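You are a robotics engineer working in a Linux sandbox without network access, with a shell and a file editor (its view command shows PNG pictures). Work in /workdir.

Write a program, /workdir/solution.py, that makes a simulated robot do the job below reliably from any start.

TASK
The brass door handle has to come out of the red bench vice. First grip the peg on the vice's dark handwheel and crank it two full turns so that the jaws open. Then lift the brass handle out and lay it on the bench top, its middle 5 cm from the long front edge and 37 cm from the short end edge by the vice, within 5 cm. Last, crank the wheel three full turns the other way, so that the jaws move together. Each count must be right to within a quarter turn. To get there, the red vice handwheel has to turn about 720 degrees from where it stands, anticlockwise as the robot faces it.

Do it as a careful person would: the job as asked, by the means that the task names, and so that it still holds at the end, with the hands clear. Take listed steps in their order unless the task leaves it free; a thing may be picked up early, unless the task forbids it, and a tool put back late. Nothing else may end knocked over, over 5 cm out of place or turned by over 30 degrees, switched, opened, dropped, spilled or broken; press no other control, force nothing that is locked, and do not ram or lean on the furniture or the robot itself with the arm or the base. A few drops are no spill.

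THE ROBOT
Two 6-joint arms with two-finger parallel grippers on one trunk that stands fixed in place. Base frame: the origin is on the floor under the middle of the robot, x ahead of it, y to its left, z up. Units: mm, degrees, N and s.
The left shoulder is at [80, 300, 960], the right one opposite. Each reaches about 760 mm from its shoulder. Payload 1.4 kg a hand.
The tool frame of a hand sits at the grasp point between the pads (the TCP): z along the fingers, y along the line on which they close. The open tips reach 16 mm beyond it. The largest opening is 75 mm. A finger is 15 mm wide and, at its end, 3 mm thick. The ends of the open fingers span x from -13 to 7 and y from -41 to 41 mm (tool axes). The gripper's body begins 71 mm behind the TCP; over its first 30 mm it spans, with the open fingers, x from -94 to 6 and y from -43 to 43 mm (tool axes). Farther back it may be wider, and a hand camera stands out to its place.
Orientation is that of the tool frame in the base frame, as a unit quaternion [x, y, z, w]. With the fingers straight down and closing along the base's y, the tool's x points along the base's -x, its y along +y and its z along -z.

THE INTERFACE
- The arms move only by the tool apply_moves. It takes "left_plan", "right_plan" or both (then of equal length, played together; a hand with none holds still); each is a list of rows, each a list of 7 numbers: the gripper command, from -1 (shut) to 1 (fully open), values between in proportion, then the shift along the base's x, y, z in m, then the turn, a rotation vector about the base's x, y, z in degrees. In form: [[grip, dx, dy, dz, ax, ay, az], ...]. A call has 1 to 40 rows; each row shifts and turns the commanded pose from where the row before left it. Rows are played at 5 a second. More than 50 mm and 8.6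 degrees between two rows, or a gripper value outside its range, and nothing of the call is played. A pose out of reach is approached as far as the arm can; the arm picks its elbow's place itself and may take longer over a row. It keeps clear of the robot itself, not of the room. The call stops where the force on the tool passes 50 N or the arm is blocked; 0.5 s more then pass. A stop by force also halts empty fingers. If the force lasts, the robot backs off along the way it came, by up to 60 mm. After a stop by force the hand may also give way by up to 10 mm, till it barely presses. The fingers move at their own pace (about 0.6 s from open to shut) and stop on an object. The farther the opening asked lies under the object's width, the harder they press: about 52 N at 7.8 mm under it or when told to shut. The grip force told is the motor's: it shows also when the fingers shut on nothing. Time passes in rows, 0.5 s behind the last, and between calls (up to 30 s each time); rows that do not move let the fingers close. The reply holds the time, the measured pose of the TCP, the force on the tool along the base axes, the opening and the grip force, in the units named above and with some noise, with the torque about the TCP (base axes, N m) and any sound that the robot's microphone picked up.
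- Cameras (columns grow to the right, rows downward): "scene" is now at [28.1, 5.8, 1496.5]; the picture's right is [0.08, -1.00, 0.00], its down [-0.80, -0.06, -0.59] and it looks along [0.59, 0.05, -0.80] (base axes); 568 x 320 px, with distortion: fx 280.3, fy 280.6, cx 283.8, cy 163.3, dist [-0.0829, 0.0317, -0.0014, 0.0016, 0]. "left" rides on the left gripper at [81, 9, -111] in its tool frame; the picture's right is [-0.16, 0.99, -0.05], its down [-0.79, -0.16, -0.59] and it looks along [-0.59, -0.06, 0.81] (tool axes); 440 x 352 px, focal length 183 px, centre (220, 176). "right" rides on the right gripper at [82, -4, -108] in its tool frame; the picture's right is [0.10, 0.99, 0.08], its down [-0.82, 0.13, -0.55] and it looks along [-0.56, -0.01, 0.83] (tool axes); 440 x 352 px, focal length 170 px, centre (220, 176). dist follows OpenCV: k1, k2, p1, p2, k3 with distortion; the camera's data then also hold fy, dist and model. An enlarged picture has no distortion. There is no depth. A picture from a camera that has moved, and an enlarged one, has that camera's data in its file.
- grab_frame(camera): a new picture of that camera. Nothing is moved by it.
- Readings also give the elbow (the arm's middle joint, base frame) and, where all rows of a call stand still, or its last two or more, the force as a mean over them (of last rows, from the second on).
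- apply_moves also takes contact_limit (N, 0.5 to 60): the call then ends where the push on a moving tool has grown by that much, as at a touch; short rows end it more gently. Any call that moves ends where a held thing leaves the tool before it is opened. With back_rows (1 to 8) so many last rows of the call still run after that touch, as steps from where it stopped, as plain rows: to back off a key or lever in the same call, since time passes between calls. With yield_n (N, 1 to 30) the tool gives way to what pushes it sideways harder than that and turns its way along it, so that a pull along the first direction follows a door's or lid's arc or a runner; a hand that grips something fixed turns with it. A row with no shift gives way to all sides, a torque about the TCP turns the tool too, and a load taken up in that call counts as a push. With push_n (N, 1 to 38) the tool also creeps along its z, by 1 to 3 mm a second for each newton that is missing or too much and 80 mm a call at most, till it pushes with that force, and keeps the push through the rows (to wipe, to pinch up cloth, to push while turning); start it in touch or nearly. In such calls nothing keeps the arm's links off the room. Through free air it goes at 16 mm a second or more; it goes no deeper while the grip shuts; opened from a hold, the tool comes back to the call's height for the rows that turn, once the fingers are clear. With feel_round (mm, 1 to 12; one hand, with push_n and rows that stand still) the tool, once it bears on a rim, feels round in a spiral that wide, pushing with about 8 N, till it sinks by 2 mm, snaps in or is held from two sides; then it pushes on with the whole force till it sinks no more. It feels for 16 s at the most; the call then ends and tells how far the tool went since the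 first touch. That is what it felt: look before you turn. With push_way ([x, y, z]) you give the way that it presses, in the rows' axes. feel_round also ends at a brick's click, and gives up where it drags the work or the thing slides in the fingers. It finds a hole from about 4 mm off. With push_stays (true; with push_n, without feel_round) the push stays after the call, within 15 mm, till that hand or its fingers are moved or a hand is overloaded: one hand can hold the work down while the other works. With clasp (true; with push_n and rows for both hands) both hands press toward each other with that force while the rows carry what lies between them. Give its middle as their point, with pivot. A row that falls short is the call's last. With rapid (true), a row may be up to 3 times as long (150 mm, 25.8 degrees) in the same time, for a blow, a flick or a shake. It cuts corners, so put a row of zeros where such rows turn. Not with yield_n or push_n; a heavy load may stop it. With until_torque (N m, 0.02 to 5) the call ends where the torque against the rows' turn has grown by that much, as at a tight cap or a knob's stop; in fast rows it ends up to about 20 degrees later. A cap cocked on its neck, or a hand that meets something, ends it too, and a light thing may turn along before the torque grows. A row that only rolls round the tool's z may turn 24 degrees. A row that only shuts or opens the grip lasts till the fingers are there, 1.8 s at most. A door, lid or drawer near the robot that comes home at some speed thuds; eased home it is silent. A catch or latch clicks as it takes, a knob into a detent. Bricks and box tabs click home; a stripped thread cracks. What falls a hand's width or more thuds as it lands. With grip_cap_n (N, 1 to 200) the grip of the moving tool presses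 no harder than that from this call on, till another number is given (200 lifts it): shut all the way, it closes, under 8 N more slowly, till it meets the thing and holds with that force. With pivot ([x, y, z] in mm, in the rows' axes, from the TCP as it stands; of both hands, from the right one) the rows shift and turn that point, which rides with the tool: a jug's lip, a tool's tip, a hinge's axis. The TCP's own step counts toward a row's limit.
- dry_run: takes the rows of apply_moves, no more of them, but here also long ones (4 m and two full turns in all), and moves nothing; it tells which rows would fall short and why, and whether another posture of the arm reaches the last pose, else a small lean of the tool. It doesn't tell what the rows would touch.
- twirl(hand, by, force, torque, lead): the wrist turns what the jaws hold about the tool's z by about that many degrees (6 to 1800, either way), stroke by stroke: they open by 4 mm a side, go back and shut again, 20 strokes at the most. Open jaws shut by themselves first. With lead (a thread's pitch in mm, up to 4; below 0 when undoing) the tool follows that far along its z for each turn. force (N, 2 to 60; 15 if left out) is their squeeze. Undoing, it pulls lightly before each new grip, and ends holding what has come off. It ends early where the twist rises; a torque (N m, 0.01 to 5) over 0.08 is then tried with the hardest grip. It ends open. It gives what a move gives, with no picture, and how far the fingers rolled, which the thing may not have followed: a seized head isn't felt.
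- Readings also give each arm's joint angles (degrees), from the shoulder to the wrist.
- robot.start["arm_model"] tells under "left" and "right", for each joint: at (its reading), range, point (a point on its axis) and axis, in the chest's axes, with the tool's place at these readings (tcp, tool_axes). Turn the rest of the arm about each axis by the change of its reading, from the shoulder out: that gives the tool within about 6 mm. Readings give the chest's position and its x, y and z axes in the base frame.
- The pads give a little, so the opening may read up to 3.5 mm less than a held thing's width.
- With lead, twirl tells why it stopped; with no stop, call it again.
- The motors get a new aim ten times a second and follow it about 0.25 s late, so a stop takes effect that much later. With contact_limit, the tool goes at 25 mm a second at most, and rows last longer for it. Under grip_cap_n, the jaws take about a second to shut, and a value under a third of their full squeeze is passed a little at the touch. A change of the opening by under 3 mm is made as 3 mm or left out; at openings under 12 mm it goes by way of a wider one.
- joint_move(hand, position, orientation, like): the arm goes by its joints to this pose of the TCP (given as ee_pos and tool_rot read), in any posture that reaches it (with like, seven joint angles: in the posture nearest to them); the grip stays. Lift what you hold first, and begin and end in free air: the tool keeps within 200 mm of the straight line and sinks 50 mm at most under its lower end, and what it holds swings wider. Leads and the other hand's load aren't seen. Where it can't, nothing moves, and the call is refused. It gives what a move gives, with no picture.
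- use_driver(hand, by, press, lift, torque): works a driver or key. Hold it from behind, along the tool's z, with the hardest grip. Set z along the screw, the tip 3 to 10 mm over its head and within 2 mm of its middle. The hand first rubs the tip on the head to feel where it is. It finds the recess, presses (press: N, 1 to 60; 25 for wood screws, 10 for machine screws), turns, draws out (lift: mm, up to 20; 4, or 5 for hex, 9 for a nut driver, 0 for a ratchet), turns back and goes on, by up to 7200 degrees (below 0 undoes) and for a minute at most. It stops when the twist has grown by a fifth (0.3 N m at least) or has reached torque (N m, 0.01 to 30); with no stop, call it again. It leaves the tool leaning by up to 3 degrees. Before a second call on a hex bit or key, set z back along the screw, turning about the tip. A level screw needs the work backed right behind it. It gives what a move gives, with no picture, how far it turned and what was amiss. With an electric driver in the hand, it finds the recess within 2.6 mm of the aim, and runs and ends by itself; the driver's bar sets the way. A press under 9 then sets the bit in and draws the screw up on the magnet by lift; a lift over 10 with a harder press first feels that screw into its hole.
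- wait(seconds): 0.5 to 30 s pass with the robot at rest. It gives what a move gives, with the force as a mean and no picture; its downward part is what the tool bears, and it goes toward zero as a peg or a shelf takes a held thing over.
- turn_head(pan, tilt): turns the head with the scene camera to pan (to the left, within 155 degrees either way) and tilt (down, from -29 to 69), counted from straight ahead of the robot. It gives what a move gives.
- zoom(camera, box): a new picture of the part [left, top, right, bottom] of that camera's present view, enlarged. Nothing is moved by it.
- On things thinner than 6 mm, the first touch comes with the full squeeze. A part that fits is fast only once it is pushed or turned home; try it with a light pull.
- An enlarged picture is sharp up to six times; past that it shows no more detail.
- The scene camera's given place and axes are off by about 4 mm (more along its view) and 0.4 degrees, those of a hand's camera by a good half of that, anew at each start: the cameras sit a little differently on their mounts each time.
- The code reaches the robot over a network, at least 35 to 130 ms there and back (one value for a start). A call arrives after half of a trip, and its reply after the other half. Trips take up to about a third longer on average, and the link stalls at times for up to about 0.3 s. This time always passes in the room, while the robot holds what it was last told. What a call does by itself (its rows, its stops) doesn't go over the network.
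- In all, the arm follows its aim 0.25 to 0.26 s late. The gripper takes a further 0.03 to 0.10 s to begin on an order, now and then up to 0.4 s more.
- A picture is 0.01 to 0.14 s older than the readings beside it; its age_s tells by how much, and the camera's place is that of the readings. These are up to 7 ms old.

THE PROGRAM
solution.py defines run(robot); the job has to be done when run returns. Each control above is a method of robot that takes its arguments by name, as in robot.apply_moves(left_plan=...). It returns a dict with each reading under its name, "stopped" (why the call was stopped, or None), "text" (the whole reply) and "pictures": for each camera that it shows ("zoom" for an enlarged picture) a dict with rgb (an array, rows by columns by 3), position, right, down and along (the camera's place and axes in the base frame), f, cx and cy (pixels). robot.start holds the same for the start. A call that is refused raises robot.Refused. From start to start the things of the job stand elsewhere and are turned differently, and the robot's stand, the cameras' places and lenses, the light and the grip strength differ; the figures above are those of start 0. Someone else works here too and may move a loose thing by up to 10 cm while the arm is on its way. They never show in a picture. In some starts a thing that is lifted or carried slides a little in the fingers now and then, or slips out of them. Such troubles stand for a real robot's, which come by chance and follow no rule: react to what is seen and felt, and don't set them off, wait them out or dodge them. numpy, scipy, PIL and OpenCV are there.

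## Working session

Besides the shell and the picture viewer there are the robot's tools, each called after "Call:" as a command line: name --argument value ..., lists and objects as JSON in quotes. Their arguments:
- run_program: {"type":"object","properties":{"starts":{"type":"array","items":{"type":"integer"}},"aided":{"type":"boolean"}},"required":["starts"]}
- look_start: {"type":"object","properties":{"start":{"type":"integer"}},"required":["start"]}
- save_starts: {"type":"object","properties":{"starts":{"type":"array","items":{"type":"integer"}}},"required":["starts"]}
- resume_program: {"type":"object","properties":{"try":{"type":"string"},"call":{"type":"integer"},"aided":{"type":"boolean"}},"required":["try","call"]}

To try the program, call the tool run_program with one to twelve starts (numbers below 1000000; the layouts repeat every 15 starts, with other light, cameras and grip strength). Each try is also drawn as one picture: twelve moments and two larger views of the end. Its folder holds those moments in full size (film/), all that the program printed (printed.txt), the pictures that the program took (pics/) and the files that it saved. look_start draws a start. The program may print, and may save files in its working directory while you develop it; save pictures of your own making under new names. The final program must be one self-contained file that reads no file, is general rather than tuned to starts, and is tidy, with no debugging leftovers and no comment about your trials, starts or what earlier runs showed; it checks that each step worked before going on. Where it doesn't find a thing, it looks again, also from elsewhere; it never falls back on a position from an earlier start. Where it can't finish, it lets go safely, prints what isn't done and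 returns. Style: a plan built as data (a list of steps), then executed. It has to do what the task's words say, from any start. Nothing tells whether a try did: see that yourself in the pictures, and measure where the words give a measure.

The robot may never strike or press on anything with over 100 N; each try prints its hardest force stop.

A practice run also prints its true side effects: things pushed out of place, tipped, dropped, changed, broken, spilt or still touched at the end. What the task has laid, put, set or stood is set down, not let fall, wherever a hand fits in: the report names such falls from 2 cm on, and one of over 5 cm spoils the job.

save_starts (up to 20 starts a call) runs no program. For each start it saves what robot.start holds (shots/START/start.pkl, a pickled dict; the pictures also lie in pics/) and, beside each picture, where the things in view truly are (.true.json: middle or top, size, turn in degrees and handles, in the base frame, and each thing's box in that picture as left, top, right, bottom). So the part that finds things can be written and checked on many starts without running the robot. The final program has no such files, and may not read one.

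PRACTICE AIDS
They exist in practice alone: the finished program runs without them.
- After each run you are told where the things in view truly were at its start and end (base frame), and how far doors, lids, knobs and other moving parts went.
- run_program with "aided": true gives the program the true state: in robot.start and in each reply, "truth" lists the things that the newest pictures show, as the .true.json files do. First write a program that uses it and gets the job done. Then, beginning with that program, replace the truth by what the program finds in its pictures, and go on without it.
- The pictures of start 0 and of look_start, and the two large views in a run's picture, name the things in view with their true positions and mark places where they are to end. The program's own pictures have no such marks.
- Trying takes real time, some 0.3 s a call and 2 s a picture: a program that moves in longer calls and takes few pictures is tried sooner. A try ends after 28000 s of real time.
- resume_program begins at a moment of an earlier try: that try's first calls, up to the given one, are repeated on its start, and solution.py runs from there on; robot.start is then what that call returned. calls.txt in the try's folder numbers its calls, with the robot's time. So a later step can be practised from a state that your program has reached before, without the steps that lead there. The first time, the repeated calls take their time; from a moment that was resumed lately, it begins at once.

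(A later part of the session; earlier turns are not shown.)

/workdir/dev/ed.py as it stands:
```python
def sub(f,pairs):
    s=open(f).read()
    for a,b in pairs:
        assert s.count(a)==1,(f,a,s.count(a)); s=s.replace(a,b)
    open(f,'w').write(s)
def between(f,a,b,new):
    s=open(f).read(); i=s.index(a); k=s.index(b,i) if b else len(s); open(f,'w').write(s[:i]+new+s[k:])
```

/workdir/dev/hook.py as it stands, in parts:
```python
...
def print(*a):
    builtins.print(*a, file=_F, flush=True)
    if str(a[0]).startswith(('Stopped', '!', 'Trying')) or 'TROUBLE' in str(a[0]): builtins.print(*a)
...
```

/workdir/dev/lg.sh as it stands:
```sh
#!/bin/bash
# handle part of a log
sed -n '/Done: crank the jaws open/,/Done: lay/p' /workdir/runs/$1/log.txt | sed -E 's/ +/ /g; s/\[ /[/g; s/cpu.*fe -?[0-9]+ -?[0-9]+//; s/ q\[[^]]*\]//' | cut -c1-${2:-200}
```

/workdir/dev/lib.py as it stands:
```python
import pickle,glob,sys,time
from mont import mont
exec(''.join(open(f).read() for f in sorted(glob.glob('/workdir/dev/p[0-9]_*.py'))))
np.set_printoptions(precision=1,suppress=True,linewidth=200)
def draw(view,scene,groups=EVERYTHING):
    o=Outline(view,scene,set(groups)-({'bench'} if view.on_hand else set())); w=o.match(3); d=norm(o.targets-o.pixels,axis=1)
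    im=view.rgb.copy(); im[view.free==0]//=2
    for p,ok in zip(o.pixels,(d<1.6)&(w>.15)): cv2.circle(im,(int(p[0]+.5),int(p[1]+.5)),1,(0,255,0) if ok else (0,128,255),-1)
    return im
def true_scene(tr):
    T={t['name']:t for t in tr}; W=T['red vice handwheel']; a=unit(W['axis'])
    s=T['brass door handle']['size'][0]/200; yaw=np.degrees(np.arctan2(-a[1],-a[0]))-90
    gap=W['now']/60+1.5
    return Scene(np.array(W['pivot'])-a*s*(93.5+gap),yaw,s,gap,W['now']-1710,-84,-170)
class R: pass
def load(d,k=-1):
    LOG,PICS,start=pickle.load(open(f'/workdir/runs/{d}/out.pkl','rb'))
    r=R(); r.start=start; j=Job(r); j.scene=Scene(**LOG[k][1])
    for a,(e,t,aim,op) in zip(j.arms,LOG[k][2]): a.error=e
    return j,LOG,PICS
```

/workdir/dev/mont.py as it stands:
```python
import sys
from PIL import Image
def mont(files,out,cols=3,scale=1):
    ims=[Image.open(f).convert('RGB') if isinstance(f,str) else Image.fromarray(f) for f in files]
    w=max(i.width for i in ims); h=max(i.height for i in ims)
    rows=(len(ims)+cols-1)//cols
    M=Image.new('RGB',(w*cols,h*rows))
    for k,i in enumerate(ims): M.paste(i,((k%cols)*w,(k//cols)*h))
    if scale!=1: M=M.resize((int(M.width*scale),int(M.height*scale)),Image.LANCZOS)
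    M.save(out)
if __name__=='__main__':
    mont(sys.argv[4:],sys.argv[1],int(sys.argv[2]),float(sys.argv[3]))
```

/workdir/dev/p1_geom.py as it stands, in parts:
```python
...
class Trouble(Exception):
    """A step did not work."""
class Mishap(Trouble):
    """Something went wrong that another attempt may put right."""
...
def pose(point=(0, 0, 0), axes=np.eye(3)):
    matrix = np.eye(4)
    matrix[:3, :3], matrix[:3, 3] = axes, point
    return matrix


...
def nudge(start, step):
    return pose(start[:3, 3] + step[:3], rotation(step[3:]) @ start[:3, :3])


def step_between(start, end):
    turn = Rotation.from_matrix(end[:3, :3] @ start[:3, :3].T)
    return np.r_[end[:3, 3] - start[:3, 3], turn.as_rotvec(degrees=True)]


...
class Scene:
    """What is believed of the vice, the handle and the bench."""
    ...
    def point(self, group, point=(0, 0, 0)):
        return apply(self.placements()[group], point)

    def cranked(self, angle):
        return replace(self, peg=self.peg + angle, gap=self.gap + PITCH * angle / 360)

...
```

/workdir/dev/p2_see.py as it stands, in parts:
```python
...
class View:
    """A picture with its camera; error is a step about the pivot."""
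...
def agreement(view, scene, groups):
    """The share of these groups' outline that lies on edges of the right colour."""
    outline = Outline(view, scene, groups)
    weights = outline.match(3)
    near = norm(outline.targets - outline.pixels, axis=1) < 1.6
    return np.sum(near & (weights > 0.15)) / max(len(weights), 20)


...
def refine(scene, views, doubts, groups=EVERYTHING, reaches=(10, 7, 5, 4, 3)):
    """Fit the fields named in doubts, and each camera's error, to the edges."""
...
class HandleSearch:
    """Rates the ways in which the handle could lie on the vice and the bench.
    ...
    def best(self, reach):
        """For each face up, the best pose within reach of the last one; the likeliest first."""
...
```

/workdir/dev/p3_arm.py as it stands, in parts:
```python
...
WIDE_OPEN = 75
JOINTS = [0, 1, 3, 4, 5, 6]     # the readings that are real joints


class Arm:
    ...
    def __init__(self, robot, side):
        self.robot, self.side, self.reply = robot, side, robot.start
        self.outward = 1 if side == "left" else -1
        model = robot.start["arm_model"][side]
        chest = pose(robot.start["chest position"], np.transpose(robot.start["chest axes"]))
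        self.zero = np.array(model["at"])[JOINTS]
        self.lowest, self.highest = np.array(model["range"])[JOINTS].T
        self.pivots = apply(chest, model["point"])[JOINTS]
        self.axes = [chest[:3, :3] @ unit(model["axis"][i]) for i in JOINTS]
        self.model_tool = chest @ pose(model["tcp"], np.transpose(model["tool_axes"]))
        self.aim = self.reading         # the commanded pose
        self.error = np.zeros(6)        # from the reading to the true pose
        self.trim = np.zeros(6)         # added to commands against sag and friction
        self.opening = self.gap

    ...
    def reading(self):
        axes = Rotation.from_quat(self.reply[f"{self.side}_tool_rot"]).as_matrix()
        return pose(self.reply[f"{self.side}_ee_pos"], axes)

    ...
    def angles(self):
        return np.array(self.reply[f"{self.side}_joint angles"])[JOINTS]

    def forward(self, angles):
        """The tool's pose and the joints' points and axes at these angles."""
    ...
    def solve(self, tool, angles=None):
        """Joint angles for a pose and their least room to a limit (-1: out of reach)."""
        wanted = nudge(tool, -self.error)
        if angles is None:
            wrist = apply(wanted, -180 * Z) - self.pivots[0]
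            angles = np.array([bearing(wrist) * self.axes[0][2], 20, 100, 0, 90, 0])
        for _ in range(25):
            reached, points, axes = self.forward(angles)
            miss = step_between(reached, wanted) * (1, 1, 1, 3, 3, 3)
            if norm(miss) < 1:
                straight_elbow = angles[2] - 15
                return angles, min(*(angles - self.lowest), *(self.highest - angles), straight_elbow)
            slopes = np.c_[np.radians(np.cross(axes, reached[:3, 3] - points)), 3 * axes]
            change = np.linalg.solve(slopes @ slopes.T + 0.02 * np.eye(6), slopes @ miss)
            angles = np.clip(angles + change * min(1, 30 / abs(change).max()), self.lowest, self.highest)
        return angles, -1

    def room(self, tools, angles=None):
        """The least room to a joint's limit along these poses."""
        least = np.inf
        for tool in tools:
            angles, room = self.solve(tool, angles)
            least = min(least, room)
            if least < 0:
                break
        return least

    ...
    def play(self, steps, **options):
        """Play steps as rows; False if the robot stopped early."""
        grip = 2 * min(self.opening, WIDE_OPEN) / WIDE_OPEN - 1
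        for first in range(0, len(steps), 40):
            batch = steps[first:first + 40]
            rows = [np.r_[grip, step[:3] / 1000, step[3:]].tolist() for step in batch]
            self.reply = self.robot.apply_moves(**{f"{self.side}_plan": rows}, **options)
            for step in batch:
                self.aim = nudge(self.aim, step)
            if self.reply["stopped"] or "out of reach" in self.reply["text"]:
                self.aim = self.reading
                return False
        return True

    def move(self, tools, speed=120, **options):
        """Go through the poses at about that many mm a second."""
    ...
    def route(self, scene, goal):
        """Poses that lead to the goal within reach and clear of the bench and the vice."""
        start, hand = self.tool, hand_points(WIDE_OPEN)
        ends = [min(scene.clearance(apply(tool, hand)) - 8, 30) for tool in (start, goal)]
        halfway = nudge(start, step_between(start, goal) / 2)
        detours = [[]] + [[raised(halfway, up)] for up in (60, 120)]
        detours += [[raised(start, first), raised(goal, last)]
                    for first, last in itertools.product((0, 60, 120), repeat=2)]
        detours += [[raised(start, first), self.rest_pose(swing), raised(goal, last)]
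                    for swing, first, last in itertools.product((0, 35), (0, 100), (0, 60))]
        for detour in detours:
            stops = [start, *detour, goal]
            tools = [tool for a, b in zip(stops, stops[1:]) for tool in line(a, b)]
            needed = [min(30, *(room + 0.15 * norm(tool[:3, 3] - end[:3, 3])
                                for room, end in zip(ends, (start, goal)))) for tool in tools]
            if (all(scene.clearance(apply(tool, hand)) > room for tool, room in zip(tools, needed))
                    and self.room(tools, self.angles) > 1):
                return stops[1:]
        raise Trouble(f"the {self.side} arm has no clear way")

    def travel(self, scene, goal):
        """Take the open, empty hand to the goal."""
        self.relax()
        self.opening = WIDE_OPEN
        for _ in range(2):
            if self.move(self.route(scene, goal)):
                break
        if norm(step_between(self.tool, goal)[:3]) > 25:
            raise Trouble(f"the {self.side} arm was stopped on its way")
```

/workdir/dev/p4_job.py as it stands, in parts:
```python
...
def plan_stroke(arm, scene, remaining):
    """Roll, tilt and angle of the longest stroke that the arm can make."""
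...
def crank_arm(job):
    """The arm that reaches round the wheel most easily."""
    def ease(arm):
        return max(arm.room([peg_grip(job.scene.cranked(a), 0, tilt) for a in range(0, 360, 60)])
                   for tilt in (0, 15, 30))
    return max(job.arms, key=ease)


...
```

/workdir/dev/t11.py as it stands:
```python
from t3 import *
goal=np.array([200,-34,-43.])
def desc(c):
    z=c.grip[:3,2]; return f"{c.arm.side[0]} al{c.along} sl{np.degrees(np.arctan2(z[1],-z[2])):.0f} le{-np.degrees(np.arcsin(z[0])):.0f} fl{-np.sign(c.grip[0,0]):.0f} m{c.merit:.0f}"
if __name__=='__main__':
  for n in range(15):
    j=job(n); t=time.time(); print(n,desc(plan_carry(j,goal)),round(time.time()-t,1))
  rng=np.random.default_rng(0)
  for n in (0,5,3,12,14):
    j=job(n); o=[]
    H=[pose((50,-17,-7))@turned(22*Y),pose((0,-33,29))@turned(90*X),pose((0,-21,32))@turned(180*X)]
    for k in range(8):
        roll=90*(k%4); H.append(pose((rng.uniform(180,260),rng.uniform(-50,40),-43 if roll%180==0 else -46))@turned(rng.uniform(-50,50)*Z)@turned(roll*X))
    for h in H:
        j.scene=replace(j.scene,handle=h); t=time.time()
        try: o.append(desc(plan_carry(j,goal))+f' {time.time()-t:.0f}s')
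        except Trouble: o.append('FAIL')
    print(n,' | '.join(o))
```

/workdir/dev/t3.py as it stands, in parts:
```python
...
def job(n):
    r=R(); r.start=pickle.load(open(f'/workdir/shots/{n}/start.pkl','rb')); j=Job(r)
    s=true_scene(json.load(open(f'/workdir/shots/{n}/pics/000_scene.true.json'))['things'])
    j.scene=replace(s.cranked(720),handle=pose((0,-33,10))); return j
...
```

View /workdir/runs/019_start38/film.png

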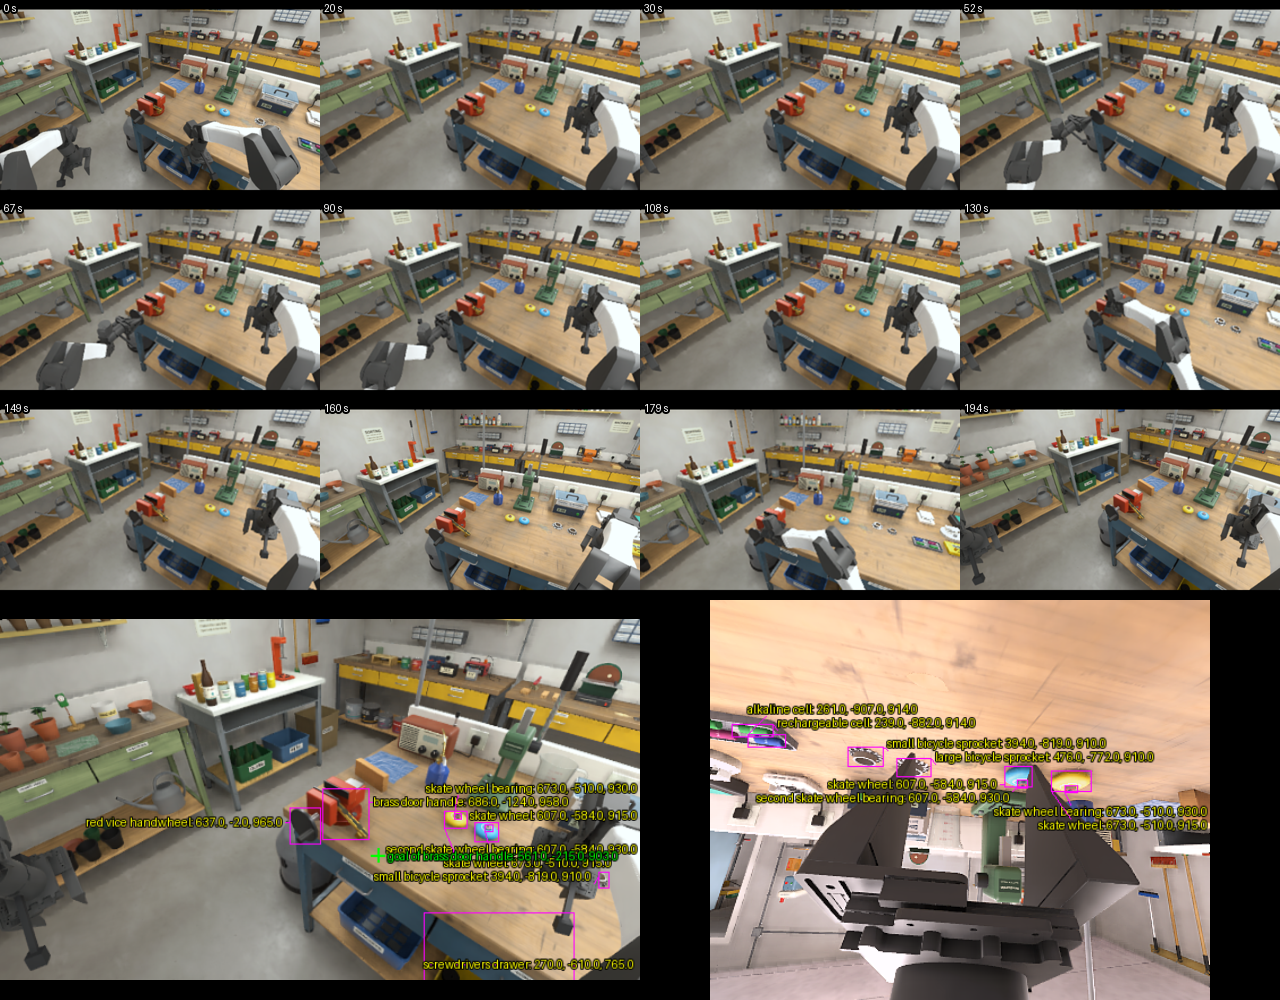

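View /workdir/runs/019_start37/film.png

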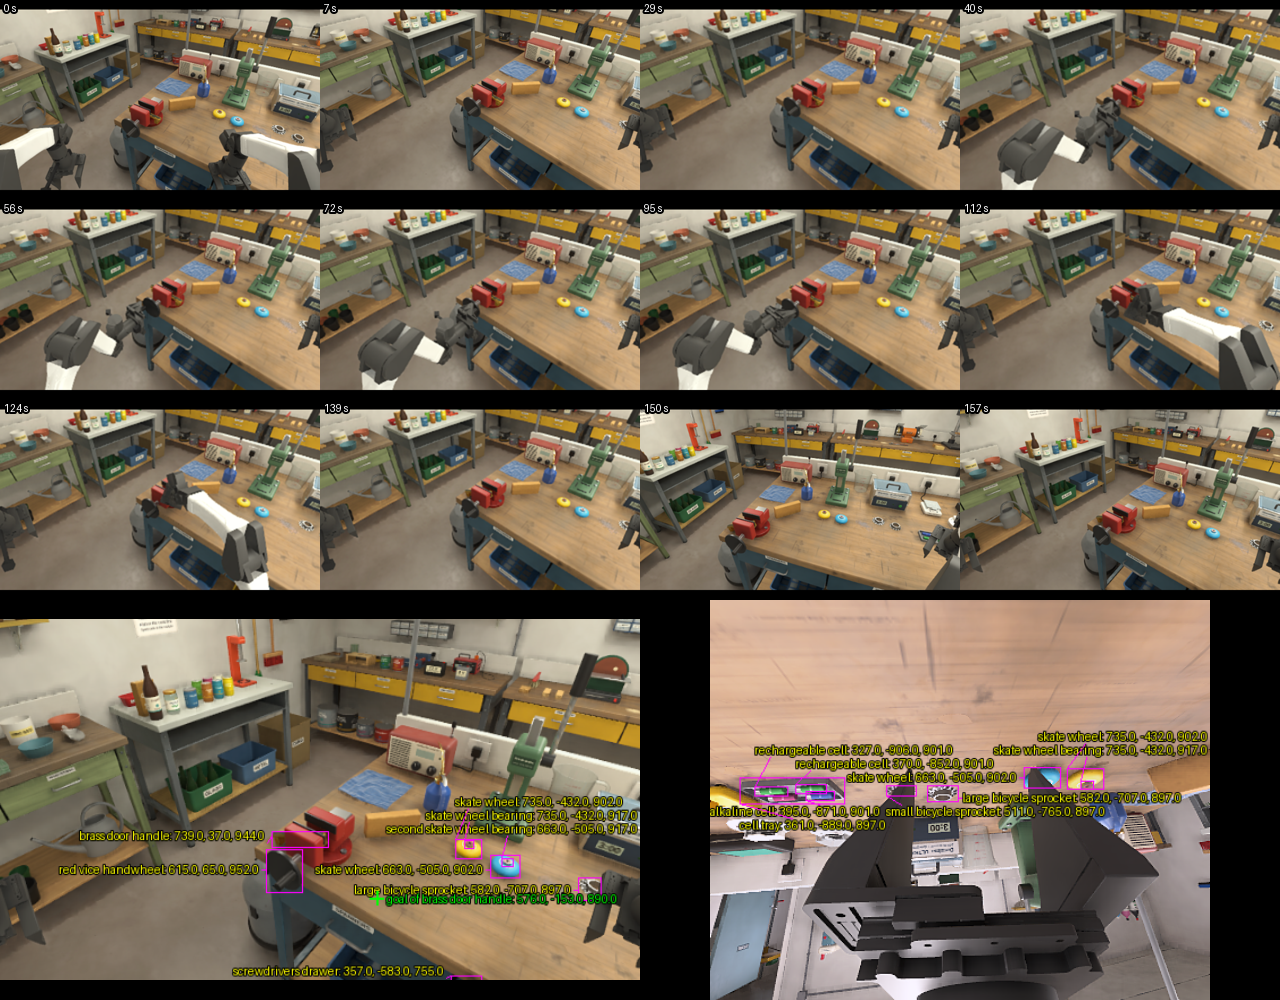

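```bash
cd /workdir/dev && cp -r /workdir/dev /tmp/dev_bak1 2>/dev/null; for r in 019_start40 019_start35 015_start10 013_start5 015_start30 019_start45 019_start32; do echo == $r; ./lg.sh $r 400 | grep -E "^ (err|carry)" | head -5 | cut -c1-100; sed -n '/Done: crank the jaws open/,/<lay_handle/p' /workdir/runs/$r/log.txt | grep -E "gap (4|6)" | sed -E 's/.*q\[ *([-0-9.]+) +([-0-9.]+) +([-0-9.]+).*/\3/' | tr '\n' ' '; echo; done; ./lg.sh 019_start40 260 | sed -n 5,32p
```

```text
== 019_start40
 err [0.1 0.4 -0.3 -0.2 0. -0. ] agree [0.93, 0.85, 0.9, 0.92, 0.72]
 carry right 80 43 31 [-34.2 75. -56.6] [-94. -27.3 20.6]
 err [-1.4 1. 7.4 -0.8 -3. 0.9] agree [0.83, 0.75, 0.81, 0.47, 0.87]
<find_handle> cpu 0.8 o[709.7  69.9 947.2] yaw -92.7 s 1.037 gap 42.1 peg 745 fe -83 -166 h[  0.2 -33.   10.1  -1.3   0.2   0.3] hb[675.5  71.3 957.7]  <plan_carry> cpu 2.6 o[709.7  69.9 947.2] yaw -92.7 s 1.037 gap 42.1 peg 745 fe -83 -166 h[  0.2 -33.   10.1  -1.3   0.2   0.3] hb[675.5  71.3 957.7]  <calibrate> cpu 0.9 o[709.7  69.9 947.2] yaw -92.7 s 1.037 gap 42.1 peg 745 fe -83 -166 h[  0.4 -31.9   9.8  -3.1   0.9   0.9] hb[676.6  71.  957.4]  70. 69. 57. 56. <grip_handle> cpu 1.0 o[709.7  69.9 947.2] yaw -92.7 s 1.037 gap 42.1 peg 745 fe -83 -166 h[  0.4 -31.9   9.8  -3.1   0.9   0.9] hb[676.6  71.  957.4]  41. 40. 18. 18. 17. 16. 15. 18. <lift_handle> cpu 0.0 o[709.7  69.9 947.2] yaw -92.7 s 1.037 gap 42.1 peg 745 fe -83 -166 h[  0.4 -31.9   9.8  -3.1   0.9   0.9] hb[676.6  71.  957.4]  19. 69. 69. 69. 73. <let_go> cpu 0.0 o[709.7  69.9 947.2] yaw -92.7 s 1.037 gap 42.1 peg 745 fe -83 -166 h[189.3 -36.5 -27.6 -11.5  -0.2  -1.1] hb[ 662.8 -124.4  918.6]  <lay_handle> cpu 0.0 o[709.7  69.9 947.2] yaw -92.7 s 1.037 gap 42.1 peg 745 fe -83 -166 h[189.3 -36.5 -27.6 -11.5  -0.2  -1.1] hb[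 662.8 -124.4  918.6]  
== 019_start35
 err [0.1 -0.1 -0.7 -0. -0.2 -0. ] agree [0.96, 0.79, 0.83, 0.78, 0.8]
 carry right 80 43 23 [-76.6 51.3 -38.7] [64.3 61.2 -46.1]
 err [7.2 5.8 -2.2 -5.6 -0.6 -0.7] agree [0.52, 0.76, 0.0, 0.0, 0.89]
 err [1.3 0.3 -1. -0. -0.1 -0. ] agree [0.98, 0.86, 0.96, 1.0, 0.97]
<find_handle> cpu 0.7 o[695.2 116.2 951.2] yaw -96.0 s 1.018 gap 41.9 peg 744 fe -84 -166 h[  0.3 -33.1  10.   -1.5   0.1  -0. ] hb[661.6 119.5 961.4]  <plan_carry> cpu 2.5 o[695.2 116.2 951.2] yaw -96.0 s 1.018 gap 41.9 peg 744 fe -84 -166 h[  0.3 -33.1  10.   -1.5   0.1  -0. ] hb[661.6 119.5 961.4]  <calibrate> cpu 0.6 o[695.2 116.2 951.2] yaw -96.0 s 1.018 gap 41.9 peg 744 fe -84 -166 h[  0.  -31.9  10.1  -1.1  -0.6   1. ] hb[662.9 119.6 961.5]  85. 84. 73. 72. 72. <grip_handle> cpu 0.7 o[695.2 116.2 951.2] yaw -96.0 s 1.018 gap 41.9 peg 744 fe -84 -166 h[  0.  -31.9  10.1  -1.1  -0.6   1. ] hb[662.9 119.6 961.5]  61. 52. 52. 53. 54. 51. 47. 45. 43. 44. <lift_handle> cpu 0.0 o[695.2 116.2 951.2] yaw -96.0 s 1.018 gap 41.9 peg 744 fe -84 -166 h[  0.  -31.9  10.1  -1.1  -0.6   1. ] hb[662.9 119.6 961.5]  61. 89. 92. <let_go> cpu 0.0 o[695.2 116.2 951.2] yaw -96.0 s 1.018 gap 41.9 peg 744 fe -84 -166 h[199.3 -36.8 -29.1 -11.4  -1.8  -0.2] hb[636.6 -81.6 921.6]  <lay_handle> cpu 0.0 o[695.2 116.2 951.2] yaw -96.0 s 1.018 gap 41.9 peg 744 fe -84 -166 h[199.3 -36.8 -29.1 -11.4  -1.8  -0.2] hb[636.6 -81.6 921.6]  
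== 015_start10
 err [0.1 -0.3 0.2 -0. -0.1 -0. ] agree [0.88, 0.69, 0.97, 1.0, 0.74]
 carry right 80 43 25 [-70.7 56.5 -42.6] [70.7 56.5 -42.6]
 err [-7.9 2.6 13.5 0.9 -3.8 0.7] agree [0.78, 0.88, 0.0, 0.0, 0.88]
 err [-0.5 0.6 0.8 -0. -0.1 0. ] agree [0.88, 0.64, 0.66, 1.0, 0.5]
<find_handle> cpu 0.8 o[695.9  69.9 955.5] yaw -92.8 s 0.997 gap 44.8 peg 746 fe -86 -171 h[  0.  -34.1  10.2  -2.    1.2   1.4] hb[661.9  71.5 965.7]  <plan_carry> cpu 2.2 o[695.9  69.9 955.5] yaw -92.8 s 0.997 gap 44.8 peg 746 fe -86 -171 h[  0.  -34.1  10.2  -2.    1.2   1.4] hb[661.9  71.5 965.7]  <calibrate> cpu 0.7 o[695.9  69.9 955.5] yaw -92.8 s 0.997 gap 44.8 peg 746 fe -86 -171 h[ -0.5 -35.   10.1  -1.    1.2   1.5] hb[661.1  72.1 965.6]  77. 76. 65. 64. <grip_handle> cpu 0.8 o[695.9  69.9 955.5] yaw -92.8 s 0.997 gap 44.8 peg 746 fe -86 -171 h[ -0.5 -35.   10.1  -1.    1.2   1.5] hb[661.1  72.1 965.6]  50. 50. 50. 41. 37. 38. 39. 30. 30. 31. 30. 25. 30. 33. <lift_handle> cpu 0.0 o[695.9  69.9 955.5] yaw -92.8 s 0.997 gap 44.8 peg 746 fe -86 -171 h[ -0.5 -35.   10.1  -1.    1.2   1.5] hb[661.1  72.1 965.6]  27. 30. 71. 70. 73. <let_go> cpu 0.0 o[695.9  69.9 955.5] yaw -92.8 s 0.997 gap 44.8 peg 746 fe -86 -171 h[201.3 -37.8 -32.  -11.3  -1.8  -0.2] hb[ 648.4 -128.8  923.6]  <lay_handle> cpu 0.0 o[695.9  69.9 955.5] yaw -92.8 s 0.997 gap 44.8 peg 746 fe -86 -171 h[201.3 -37.8 -32.  -11.3  -1.8  -0.2] hb[ 648.4 -128.8  923.6]  
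== 013_start5
 err [0.9 0.9 -1. -0.1 -0.3 -0.1] agree [0.93, 0.7, 0.9, 0.89, 0.82]
 carry right 80 43 23 [-76.6 51.3 -38.7] [64.3 61.2 -46.1]
 err [11. -1.8 -9.5 -4.7 -1. -1.6] agree [0.5, 0.89, 0.0, 0.0, 0.92]
 err [-0.5 -1.1 -1.8 -0.2 -0.2 0. ] agree [0.88, 0.72, 0.71, 1.0, 0.87]
<find_handle> cpu 0.8 o[702.8 121.1 946.4] yaw -96.3 s 1.022 gap 43.8 peg 722 fe -85 -169 h[  0.2 -33.9  10.1  -1.5   0.6   0.3] hb[668.3 124.7 956.7]  <plan_carry> cpu 2.2 o[702.8 121.1 946.4] yaw -96.3 s 1.022 gap 43.8 peg 722 fe -85 -169 h[  0.2 -33.9  10.1  -1.5   0.6   0.3] hb[668.3 124.7 956.7]  <calibrate> cpu 0.7 o[702.8 121.1 946.4] yaw -96.3 s 1.022 gap 43.8 peg 722 fe -85 -169 h[  0.4 -33.2  10.2  -1.1  -0.2   0.8] hb[669.  124.3 956.8]  80. 80. 68. 68. 68. <grip_handle> cpu 0.8 o[702.8 121.1 946.4] yaw -96.3 s 1.022 gap 43.8 peg 722 fe -85 -169 h[  0.4 -33.2  10.2  -1.1  -0.2   0.8] hb[669.  124.3 956.8]  56. 55. 46. 45. 45. 46. 39. 38. 38. 39. 43. 45. 44. <lift_handle> cpu 0.0 o[702.8 121.1 946.4] yaw -96.3 s 1.022 gap 43.8 peg 722 fe -85 -169 h[  0.4 -33.2  10.2  -1.1  -0.2   0.8] hb[669.  124.3 956.8]  63. 62. 63. 89. 89. 90. <let_go> cpu 0.0 o[702.8 121.1 946.4] yaw -96.3 s 1.022 gap 43.8 peg 722 fe -85 -169 h[193.4 -37.6 -31.6 -11.8  -1.8  -0. ] hb[643.  -71.3 914.1]  <lay_handle> cpu 0.0 o[702.8 121.1 946.4] yaw -96.3 s 1.022 gap 43.8 peg 722 fe -85 -169 h[193.4 -37.6 -31.6 -11.8  -1.8  -0. ] hb[643.  -71.3 914.1]  
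== 015_start30
 err [-0.8 0.2 0.3 -0.1 -0. -0. ] agree [0.98, 0.91, 0.88, 0.97, 0.7]
 carry right 80 43 27 [-17.4 78.7 -59.3] [-98.5 -13.9 10.5]
 err [-7. -12. 3. -1.2 0.8 0.8] agree [0.73, 0.82, 0.92, 0.29, 0.86]
 err [-0.2 -0. -0.5 -0.1 0. -0. ] agree [0.98, 0.85, 0.92, 1.0, 0.88]
<find_handle> cpu 0.8 o[681.9  84.5 947.2] yaw -86.5 s 0.998 gap 42.0 peg 749 fe -83 -170 h[  0.  -33.9  10.1  -1.5   0.1   0.3] hb[648.1  82.4 957.3]  <plan_carry> cpu 2.6 o[681.9  84.5 947.2] yaw -86.5 s 0.998 gap 42.0 peg 749 fe -83 -170 h[  0.  -33.9  10.1  -1.5   0.1   0.3] hb[648.1  82.4 957.3]  <calibrate> cpu 0.8 o[681.9  84.5 947.2] yaw -86.5 s 0.998 gap 42.0 peg 749 fe -83 -170 h[  1.1 -32.9  10.   -3.2   0.6   0.8] hb[649.2  81.4 957.2]  69. 68. 57. 57. 57. <grip_handle> cpu 0.9 o[681.9  84.5 947.2] yaw -86.5 s 0.998 gap 42.0 peg 749 fe -83 -170 h[  1.1 -32.9  10.   -3.2   0.6   0.8] hb[649.2  81.4 957.2]  43. 31. 25. 31. 31. 17. 25. 26. 26. 24. <lift_handle> cpu 0.0 o[681.9  84.5 947.2] yaw -86.5 s 0.998 gap 42.0 peg 749 fe -83 -170 h[  1.1 -32.9  10.   -3.2   0.6   0.8] hb[649.2  81.4 957.2]  20. 17. 21. 66. 66. 66. 71. 72. <let_go> cpu 0.0 o[681.9  84.5 947.2] yaw -86.5 s 0.998 gap 42.0 peg 749 fe -83 -170 h[201.5 -28.6 -35.7  -9.5  -1.   -0.8] hb[ 665.7 -118.1  911.6]  <lay_handle> cpu 0.0 o[681.9  84.5 947.2] yaw -86.5 s 0.998 gap 42.0 peg 749 fe -83 -170 h[201.5 -28.6 -35.7  -9.5  -1.   -0.8] hb[ 665.7 -118.1  911.6]  
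== 019_start45
 err [-0.4 -0.9 -1. -0. 0. 0. ] agree [0.94, 0.76, 0.88, 1.0, 0.74]
 carry right 80 43 10 [-25.9 77.1 -58.1] [-96.6 -20.7 15.6]
 err [0.9 -3.5 4.4 -1.3 0.6 1.5] agree [0.65, 0.87, 0.65, 0.26, 0.84]
 err [-0.3 -0.5 -1.5 -0. 0.1 0. ] agree [0.95, 0.77, 0.94, 1.0, 0.84]
<find_handle> cpu 0.8 o[684.3  94.  948.5] yaw -85.8 s 0.993 gap 42.9 peg 729 fe -84 -170 h[ -0.1 -32.9  10.2  -1.6   0.3   0.3] hb[651.8  91.7 958.7]  <plan_carry> cpu 3.8 o[684.3  94.  948.5] yaw -85.8 s 0.993 gap 42.9 peg 729 fe -84 -170 h[ -0.1 -32.9  10.2  -1.6   0.3   0.3] hb[651.8  91.7 958.7]  <calibrate> cpu 0.9 o[684.3  94.  948.5] yaw -85.8 s 0.993 gap 42.9 peg 729 fe -84 -170 h[  1.4 -32.2  10.1  -2.8   0.6   0.7] hb[652.5  90.3 958.6]  72. 72. 72. 72. 62. 62. <grip_handle> cpu 1.0 o[684.3  94.  948.5] yaw -85.8 s 0.993 gap 42.9 peg 729 fe -84 -170 h[  1.4 -32.2  10.1  -2.8   0.6   0.7] hb[652.5  90.3 958.6]  50. 40. 39. 39. 39. 29. 30. 30. 29. 33. 35. <lift_handle> cpu 0.0 o[684.3  94.  948.5] yaw -85.8 s 0.993 gap 42.9 peg 729 fe -84 -170 h[  1.4 -32.2  10.1  -2.8   0.6   0.7] hb[652.5  90.3 958.6]  55. 85. 85. 85. 86. <let_go> cpu 0.0 o[684.3  94.  948.5] yaw -85.8 s 0.993 gap 42.9 peg 729 fe -84 -170 h[204.2 -34.5 -36.8 -11.3  -3.6 -19.6] hb[ 664.8 -110.7  911.9]  <lay_handle> cpu 0.0 o[684.3  94.  948.5] yaw -85.8 s 0.993 gap 42.9 peg 729 fe -84 -170 h[204.2 -34.5 -36.8 -11.3  -3.6 -19.6] hb[ 664.8 -110.7  911.9]  
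== 019_start32
 err [0.1 -0.1 0.1 -0. 0. -0. ] agree [0.92, 0.7, 0.67, 0.66, 0.77]
 carry right 80 43 25 [-70.7 50.9 -49.1] [70.7 50.9 -49.1]
 err [1.1 3. 8.7 -3.1 -3.2 2.3] agree [0.87, 0.88, 0.0, 0.0, 0.87]
 err [-0.8 0.3 -0. -0.1 -0. -0. ] agree [0.98, 0.76, 0.8, 0.48, 0.8]
 carry right 0 12 41 [-70.7 70.7 -0. ] [70.7 70.7 0. ]
<find_handle> cpu 0.8 o[749.1 -86.7 930.9] yaw -136.0 s 0.998 gap 41.8 peg 752 fe -84 -167 h[  0.7 -33.9  10.    0.2   0.2  -0.3] hb[725.2 -62.9 940.9]  <plan_carry> cpu 2.3 o[749.1 -86.7 930.9] yaw -136.0 s 0.998 gap 41.8 peg 752 fe -84 -167 h[  0.7 -33.9  10.    0.2   0.2  -0.3] hb[725.2 -62.9 940.9]  <calibrate> cpu 0.6 o[749.1 -86.7 930.9] yaw -136.0 s 0.998 gap 41.8 peg 752 fe -84 -167 h[  0.1 -32.6  10.1  -0.5  -0.2   0.4] hb[726.5 -63.4 941. ]  84. 84. 84. 84. 74. 73. <grip_handle> cpu 0.8 o[749.1 -86.7 930.9] yaw -136.0 s 0.998 gap 41.8 peg 752 fe -84 -167 h[  0.1 -32.6  10.1  -0.5  -0.2   0.4] hb[726.5 -63.4 941. ]  60. 60. 50. 48. 48. 48. 42. 40. 52. 54. 54. 53. <lift_handle> cpu 0.0 o[749.1 -86.7 930.9] yaw -136.0 s 0.998 gap 41.8 peg 752 fe -84 -167 h[  0.1 -32.6  10.1  -0.5  -0.2   0.4] hb[726.5 -63.4 941. ]  
 carry right 80 43 31 [-34.2 75. -56.6] [-94. -27.3 20.6]
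 #52 r t121 n23 p[608.8 -35.2 1001.6] lag[6.8 3.4 -0.4 0.4 -0.4 0. ] F[-5.9 -2.1 -0.9] M[-4. 9. 3.] gap 74.9 
<calibrate>  h[0.4 -31.9 9.8 -3.1 0.9 0.9] hb[676.6 71. 957.4] 
 err [-1.4 1. 7.4 -0.8 -3. 0.9] agree [0.83, 0.75, 0.81, 0.47, 0.87]
 #55 r t125 n4 p[638.4 -23.1 988. ] lag[2.6 -0.3 -4.7 0.3 0.7 0. ] F[-7.9 -2.3 -1.8] M[-5. -7. -1.] gap 60.8 
 #56 r t125 n1 p[641.8 -24. 983.6] lag[1.4 0.4 -4.1 0.2 0.6 -0. ] F[-9.3 -2.3 -1.5] M[-2. -13. 0.] gap 60.8 
 #57 r t127 n5 p[670.1 -12.2 959.9] lag[2.2 1.7 -4.4 0.2 0.8 -0.1] F[-11.8 -4.4 -1.4] M[-1. -10. 3.] gap 60.8 
 #58 r t128 n4 p[670.6 -12.2 959.4] lag[1.7 1.7 -3.9 0.3 0.4 0. ] F[-5.6 -1.9 0. ] M[2. -11. -4.] gap 42.1 
<grip_handle>  h[0.4 -31.9 9.8 -3.1 0.9 0.9] hb[676.6 71. 957.4] 
 #59 r t130 n2 p[677.8 -11. 969.4] lag[4.6 0.4 -3.7 -0.6 -0.2 -0.5] F[-11. -5.4 -1.7] M[14. -5. 9.] gap 42.1 
 #60 r t130 n1 p[680.2 -10.2 970.4] lag[4.2 0.1 -4.7 -0.6 -0.2 -0.4] F[-5.4 -2. -0.1] M[11. 8. 10.] gap 42.1 
 #61 r t131 n2 p[680.9 -11.6 981.8] lag[3.5 1.7 2.5 -0.1 -0.7 -0.5] F[-4.9 -2.4 1. ] M[8. -7. 8.] gap 42.1 
 #62 r t132 n1 p[681.3 -10.2 982.4] lag[2.6 1.5 6.8 0. -1. -0.5] F[-1.9 0.2 -0.7] M[-7. 5. 5.] gap 42.1 
 #63 r t133 n1 p[680.6 -10.4 980.5] lag[2.5 1.7 13.2 0.3 -1.7 -0.3] F[0.8 -0.2 -2. ] M[16. -7. 4.] gap 42.1 
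 #64 r t134 n1 p[677.4 -15.5 977.9] lag[5.5 7. 21.8 2.1 -3.3 0.3] F[-1.8 -0.3 -2.1] M[-4. 5. -2.] gap 42.1 
 #65 r t135 n3 p[679.5 -12.9 983.4] lag[0. 0. 0. 0. 0. 0.] F[1.7 0.4 -1.8] M[-11. 8. 2.] gap 42.1 ('STOP', None, 't: 134.6\nleft_ee_pos: [329.2, 487.7, 1058.6]\nleft_tool_rot: [-0.291, 0.919, 0.072, 0.256]\nleft_force: [-1.6, -2.4, -3.6]\nleft_moment: [-0.04, 
 #66 r t137 n9 p[677.3 -12.3 1012. ] lag[0. 0. 0. 0. 0. 0.] F[2.3 0.7 -3.2] M[-28. 0. 2.] gap 42.1 ('STOP', None, 't: 136.6\nleft_ee_pos: [329.2, 487.7, 1058.6]\nleft_tool_rot: [-0.291, 0.919, 0.072, 0.256]\nleft_force: [-1.3, -1.8, -3.0]\nleft_moment: [0.0, -
<lift_handle>  h[0.4 -31.9 9.8 -3.1 0.9 0.9] hb[676.6 71. 957.4] 
 #67 r t139 n11 p[660.9 -204.3 1099.4] lag[-1.2 -0.8 -25. -2.2 2.3 1.9] F[-5.4 0. -4.5] M[-18. -11. -5.] gap 42.1 
 #68 r t142 n9 p[660.3 -205.4 971.2] lag[-0.6 0.3 -27.3 -2. 2.1 1.7] F[5.1 -0.3 -0.7] M[-20. 17. -9.] gap 42.1 
 #69 r t143 n3 p[656.8 -205.3 944.8] lag[0.3 -0.9 -32. -2.4 2.9 1.4] F[-1.4 0.2 -1.4] M[-13. 9. 0.] gap 42.1 
 #70 r t144 n1 p[654.1 -205.5 930.3] lag[3.3 -1.9 -27.6 -2.6 2.3 1.1] F[-5.8 0.6 -2.8] M[-14. 2. 0.] gap 42.1 
 #71 r t145 n2 p[654.2 -205.4 922.7] lag[2.9 -1.4 -11.2 -1.6 0.4 1.3] F[6.3 -0.9 -2.7] M[-29. 7. 6.] gap 42.1 
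 #72 r t146 n3 p[661.5 -203. 946.9] lag[-4.4 -3.8 -35.4 -3.2 4.4 1. ] F[0.8 -0.6 -1.4] M[-11. -1. -5.] gap 54.2 
 #73 r t149 n13 p[629.8 -219.3 1043.8] lag[-9.6 -3. -42.9 -4.2 5.4 1.2] F[4.3 0.2 -0.1] M[2. -5. -7.] gap 54.2 
<let_go>  h[189.3 -36.5 -27.6 -11.5 -0.2 -1.1] hb[662.8 -124.4 918.6] 
<lay_handle>  h[189.3 -36.5 -27.6 -11.5 -0.2 -1.1] hb[662.8 -124.4 918.6] 
 #74 r t153 n17 p[338.5 -486.1 1094.1] lag[-8. -3.2 -45. -7.2 1.4 -0.9] F[1.7 -0.1 1.1] M[8. 1. -8.] gap 74.9 
```

```bash
cd /workdir/dev && python3 - <<'E'
from t11 import *
j=job(0); a=j.arms[1]
print(a.pivots, np.array(a.axes), a.lowest,a.highest,a.zero, a.model_tool[:3,3], a.reading[:3,3])
for e in (0,5,10,15,20,25,30,35,45):
    q=a.zero.copy(); q[2]=e; T,P,A=a.forward(q); print(e, round(norm(P[3]-P[1]),1), end='; ')
E
grep -h "out of reach" /workdir/runs/019_start{40,32}/log.txt | sed -E 's/.*q\[/q[/' | cut -c1-260 | head -5
```

```text
[[  59.9 -299.9  919. ]
 [  79.9 -300.   959.9]
 [ 198.6 -300.6 1195.7]
 [ 440.6 -302.  1124.5]
 [ 480.2 -302.2 1050.6]
 [ 440.8 -302.2 1015.2]] [[ 0.  0.  1.]
 [ 0.  1.  0.]
 [ 0.  1.  0.]
 [ 0.  1.  0.]
 [-1.  0. -0.]
 [ 0. -0. -1.]] [-148.  -88.    2.  -88.    2. -118.] [173. 118. 175.  88. 178. 118.] [-0.3 26.7 93.4 59.7 90.4 -0.2] [ 397.1 -303.   884.1] [ 397.2 -303.1  884.3]
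0 512.5; 5 514.7; 10 516.0; 15 516.2; 20 515.5; 25 513.8; 30 511.1; 35 507.4; 45 497.2; 
```

```bash
cd /workdir/dev && python3 - <<'E'
from ed import *
sub('p3_arm.py',[
('''        self.model_tool = chest @ pose(model["tcp"], np.transpose(model["tool_axes"]))
''','''        self.model_tool = chest @ pose(model["tcp"], np.transpose(model["tool_axes"]))
        self.length = norm(np.diff(self.pivots[1:4], axis=0), axis=1).sum()     # shoulder to wrist
        self.lowest[2] = STRAIGHT_ELBOW
'''),
('''JOINTS = [0, 1, 3, 4, 5, 6]     # the readings that are real joints
''','''JOINTS = [0, 1, 3, 4, 5, 6]     # the readings that are real joints
STRAIGHT_ELBOW = 15
'''),
('''        """Joint angles for a pose and their least room to a limit (-1: out of reach)."""''',
 '''        """Joint angles for a pose, and the least room to a limit or to full stretch (-1: none)."""'''),
('''                straight_elbow = angles[2] - 15
                return angles, min(*(angles - self.lowest), *(self.highest - angles), straight_elbow)
''','''                stretch = self.length - norm(points[3] - points[1])
                return angles, min(*(angles - self.lowest), *(self.highest - angles), stretch)
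'''),
('''        """The least room to a joint's limit along these poses."""''','''        """The least room along these poses."""'''),
('''            rows = [np.r_[grip, step[:3] / 1000, step[3:]].tolist() for step in batch]
''','''            rows = [np.r_[grip, step[:3] / 1000, step[3:]].tolist() for step in batch]
            lag = step_between(self.reading, self.aim)
'''),
('''                self.aim = self.reading
                return False
''','''                self.aim = self.reading if self.reply["stopped"] else nudge(self.reading, lag)
                return False
'''),
('''        for _ in range(2):
            if self.move(self.route(scene, goal)):
                break
        if norm(step_between(self.tool, goal)[:3]) > 25:
            raise Trouble(f"the {self.side} arm was stopped on its way")
''','''        for _ in range(3):
            self.move(self.route(scene, goal))
            if norm(step_between(self.tool, goal)[:3]) < 20:
                return
            self.aim = self.reading
        raise Mishap(f"the {self.side} arm was stopped on its way")
'''),
('''        raise Trouble(f"the {self.side} arm has no clear way")''','''        raise Mishap(f"the {self.side} arm has no clear way")'''),
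])
E
grep -h "gap 7[45]" /workdir/runs/019_*/log.txt | grep -v STOP | python3 -c "
import sys,re,numpy as np
L=[np.linalg.norm([float(v) for v in re.search(r'lag\[(.*?)\]',l)[1].split()[:3]]) for l in sys.stdin if 'lag[' in l and int(re.search(r' n(\d+)',l)[1])>10]
print(len(L),np.percentile(L,[50,90,97,99,100]))"
cat > t17.py <<'E'
"""stroke plans per layout"""
from t11 import *
for n in range(15):
    j=job(n); j.scene=j.scene.cranked(-720); arm=crank_arm(j); o=[]
    for rem in (720,-1080):
        s=j.scene
        while abs(rem)>12:
            r,t,a=plan_stroke(arm,s,rem); o.append(f'{a:.0f}/{t}'); s=s.cranked(a); rem-=a
        j.scene=s
    print(n,arm.side,*o)
E
python3 t17.py
```

```text
253 [ 4.08411557 10.60502175 14.00392002 15.55078741 45.81746392]
0 left 144/0 144/0 144/0 144/15 144/0 -180/0 -150/15 -188/15 -141/15 -141/0 -141/0 -141/0
1 left 180/0 180/0 180/0 180/0 -180/0 -180/0 -180/0 -180/0 -180/0 -180/0
2 left 180/0 180/0 180/0 180/0 -180/0 -180/0 -180/0 -180/0 -180/0 -180/0
3 left 180/0 180/0 180/0 180/0 -180/0 -180/0 -180/0 -180/0 -180/0 -180/0
4 left 180/0 180/0 180/0 180/0 -180/0 -180/0 -180/0 -180/0 -180/0 -180/0
5 left 180/15 180/15 180/15 180/30 -180/30 -180/15 -180/30 -180/15 -180/15 -180/15
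6 left 180/0 180/0 180/0 180/0 -180/0 -180/0 -180/0 -180/0 -180/0 -180/0
7 left 180/0 180/0 180/0 180/0 -180/0 -180/0 -180/0 -180/0 -180/0 -180/0
8 left 180/0 180/0 180/0 180/0 -180/0 -180/0 -180/0 -180/0 -180/0 -180/0
9 left 180/0 180/0 180/0 180/0 -180/0 -180/0 -180/0 -180/0 -180/0 -180/0
10 left 180/15 180/0 180/15 180/0 -180/0 -180/15 -180/0 -180/15 -180/0 -180/15
11 left 180/0 180/0 180/0 180/0 -180/0 -180/0 -180/0 -180/0 -180/0 -180/0
12 left 180/0 180/0 180/0 180/0 -180/0 -180/0 -180/0 -180/0 -180/0 -180/0
13 left 180/0 180/0 180/0 180/0 -180/0 -180/0 -180/0 -180/0 -180/0 -180/0
14 left 90/15 126/15 126/15 94/30 94/15 94/15 94/15 -90/15 -141/15 -94/0 -94/30 -132/15 -106/15 -106/30 -106/15 -106/15 -106/15
```

```bash
cd /workdir/dev && cat > t18.py <<'E'
"""local vs wide handle search on saved head views"""
from lib import *
import os
def fits(view,scene,reach):
    o=[]
    for merit, handle in HandleSearch(view, scene).best(reach):
        fit, (seen,) = refine(replace(scene, handle=handle), [view],{"handle": (6, 6, 0.7, 3, 2, 3)}, reaches=(6, 5, 4, 3))
        o.append((agreement(seen, fit, ("handle",))+merit/10,merit,fit))
    return max(o,key=lambda p:p[0])
def eul(h): return Rotation.from_matrix(h[:3,:3]).as_euler('ZYX',degrees=True).round()
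def cases(prefixes):
  for d in sorted(os.listdir('/workdir/runs')):
    if not d.startswith(tuple(prefixes)): continue
    j,LOG,PICS=load(d)
    for i,l in enumerate(LOG):
        if l[0]!='find_handle': continue
        prior=Scene(**LOG[i-1][1])
        for N,p,tr,_ in PICS:
            if LOG[i-1][3]<N<=l[3] and 'zoom' in p:
                H=[x for x in tr or [] if x['name']=='brass door handle']
                yield d,N,prior,View(p['zoom']),(H[0] if H else None)
if __name__=='__main__':
  seen=set()
  for d,N,prior,v,H in cases(sys.argv[1:]):
    key=(d,tuple(np.round(H['centre'],-1)),round(v.focal/300)) if H else None
    if key in seen: continue
    seen.add(key)
    _,(v,)=refine(prior,[v],{},FIXTURES); o=[]
    for reach in (18,270):
        t=time.time(); s,m,f=fits(v,prior,reach); o.append(f"{s:.2f}/{m:.1f} e{norm(f.point('handle')-H['centre']) if H else -1:.0f} r{eul(f.handle)[2]:.0f}")
    print(d[4:],N,*o,'tilt',H and H['tilt'],f'{time.time()-t:.0f}s',flush=True)
E
(python3 t18.py 019_start3 > a.txt &  python3 t18.py 019_start4 018 015_start13 015_start27 > b.txt; wait); cat a.txt b.txt | paste - - 
```

```text
start31 43 1.35/5.3 e5 r0 0.96/6.3 e220 r-0 tilt 0 3s	start31 74 1.94/12.7 e6 r-2 1.92/12.7 e6 r-2 tilt 0 3s
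start32 43 1.29/5.2 e13 r0 1.21/5.1 e17 r1 tilt 0 3s	start32 69 0.27/0.4 e22 r-90 0.70/2.0 e214 r0 tilt 101 3s
start32 84 2.38/15.9 e13 r-89 2.39/15.9 e13 r-89 tilt 101 3s	start32 95 2.55/16.2 e13 r-88 2.55/16.2 e13 r-88 tilt 101 3s
start33 49 1.36/5.2 e14 r0 1.25/5.1 e14 r1 tilt 0 3s	start33 84 2.13/14.1 e15 r-3 2.12/14.1 e15 r-3 tilt 0 3s
start34 47 1.40/5.9 e3 r0 1.27/5.9 e9 r1 tilt 0 3s	start34 79 2.23/15.2 e4 r-3 2.23/15.2 e4 r-3 tilt 0 3s
start35 43 1.44/6.4 e1 r-1 1.45/6.4 e1 r-2 tilt 0 2s	start35 68 2.60/16.3 e2 r-83 2.60/16.4 e2 r-83 tilt 90 3s
start36 46 1.46/6.3 e7 r1 1.45/6.2 e7 r1 tilt 0 3s	start36 77 2.63/16.5 e5 r-87 2.63/16.5 e5 r-87 tilt 90 3s
start37 46 1.48/6.0 e11 r-0 1.42/5.4 e11 r-0 tilt 0 2s	start37 72 0.36/0.5 e124 r-90 1.45/4.9 e13 r2 tilt 26 3s
start37 87 0.36/-1.4 e73 r-0 1.39/5.1 e9 r2 tilt 26 3s	start38 43 1.36/5.4 e8 r-0 1.38/5.5 e8 r-0 tilt 0 3s
start38 72 0.61/1.2 e57 r0 0.44/1.9 e173 r-180 tilt 26 3s	start38 101 1.23/5.2 e18 r-3 1.71/8.2 e10 r-1 tilt 26 2s
start39 45 1.37/5.6 e10 r0 0.90/4.8 e13 r-0 tilt 0 2s	start39 78 2.09/13.7 e9 r-2 2.08/13.7 e9 r-2 tilt 0 2s
start13 36 1.39/5.8 e9 r1 1.38/5.8 e9 r1 tilt 0 3s	start13 66 0.14/-1.4 e13 r-90 0.51/1.6 e267 r-180 tilt 180 3s
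start13 106 2.32/17.0 e10 r179 2.64/17.0 e10 r179 tilt 180 3s	start27 38 1.35/5.6 e9 r1 1.28/4.9 e9 r1 tilt 0 3s
start27 68 0.16/-0.6 e142 r180 1.89/10.1 e7 r91 tilt 101 3s	start27 83 0.26/-0.7 e145 r-180 1.79/11.3 e17 r-0 tilt 101 3s
start27 109 2.25/14.4 e9 r93 2.23/14.2 e9 r93 tilt 90 3s	start27 45 1.35/5.1 e8 r1 1.28/5.0 e9 r1 tilt 0 2s
start27 76 2.51/16.4 e8 r-90 2.50/16.4 e8 r-90 tilt 101 3s	start29 65 1.43/5.8 e9 r1 1.43/5.8 e9 r1 tilt 0 2s
start29 97 2.27/14.8 e8 r-2 2.28/14.8 e8 r-2 tilt 0 3s	start9 52 1.31/4.9 e8 r0 1.30/5.0 e8 r0 tilt 0 3s
start9 85 1.95/12.6 e7 r-2 1.97/12.8 e7 r-2 tilt 0 3s	start40 51 1.48/7.8 e12 r-1 1.49/7.8 e11 r-1 tilt 0 2s
start44 70 1.39/5.5 e12 r1 1.39/5.6 e12 r1 tilt 0 3s	start44 99 2.17/13.8 e15 r-2 2.17/13.9 e15 r-2 tilt 0 3s
start45 46 1.46/7.2 e7 r-2 1.50/7.6 e7 r-2 tilt 0 3s	start45 77 1.89/10.5 e7 r-86 1.67/10.5 e5 r-90 tilt 0 3s
start45 124 1.82/11.7 e8 r0 1.77/11.6 e8 r0 tilt 0 3s	
```

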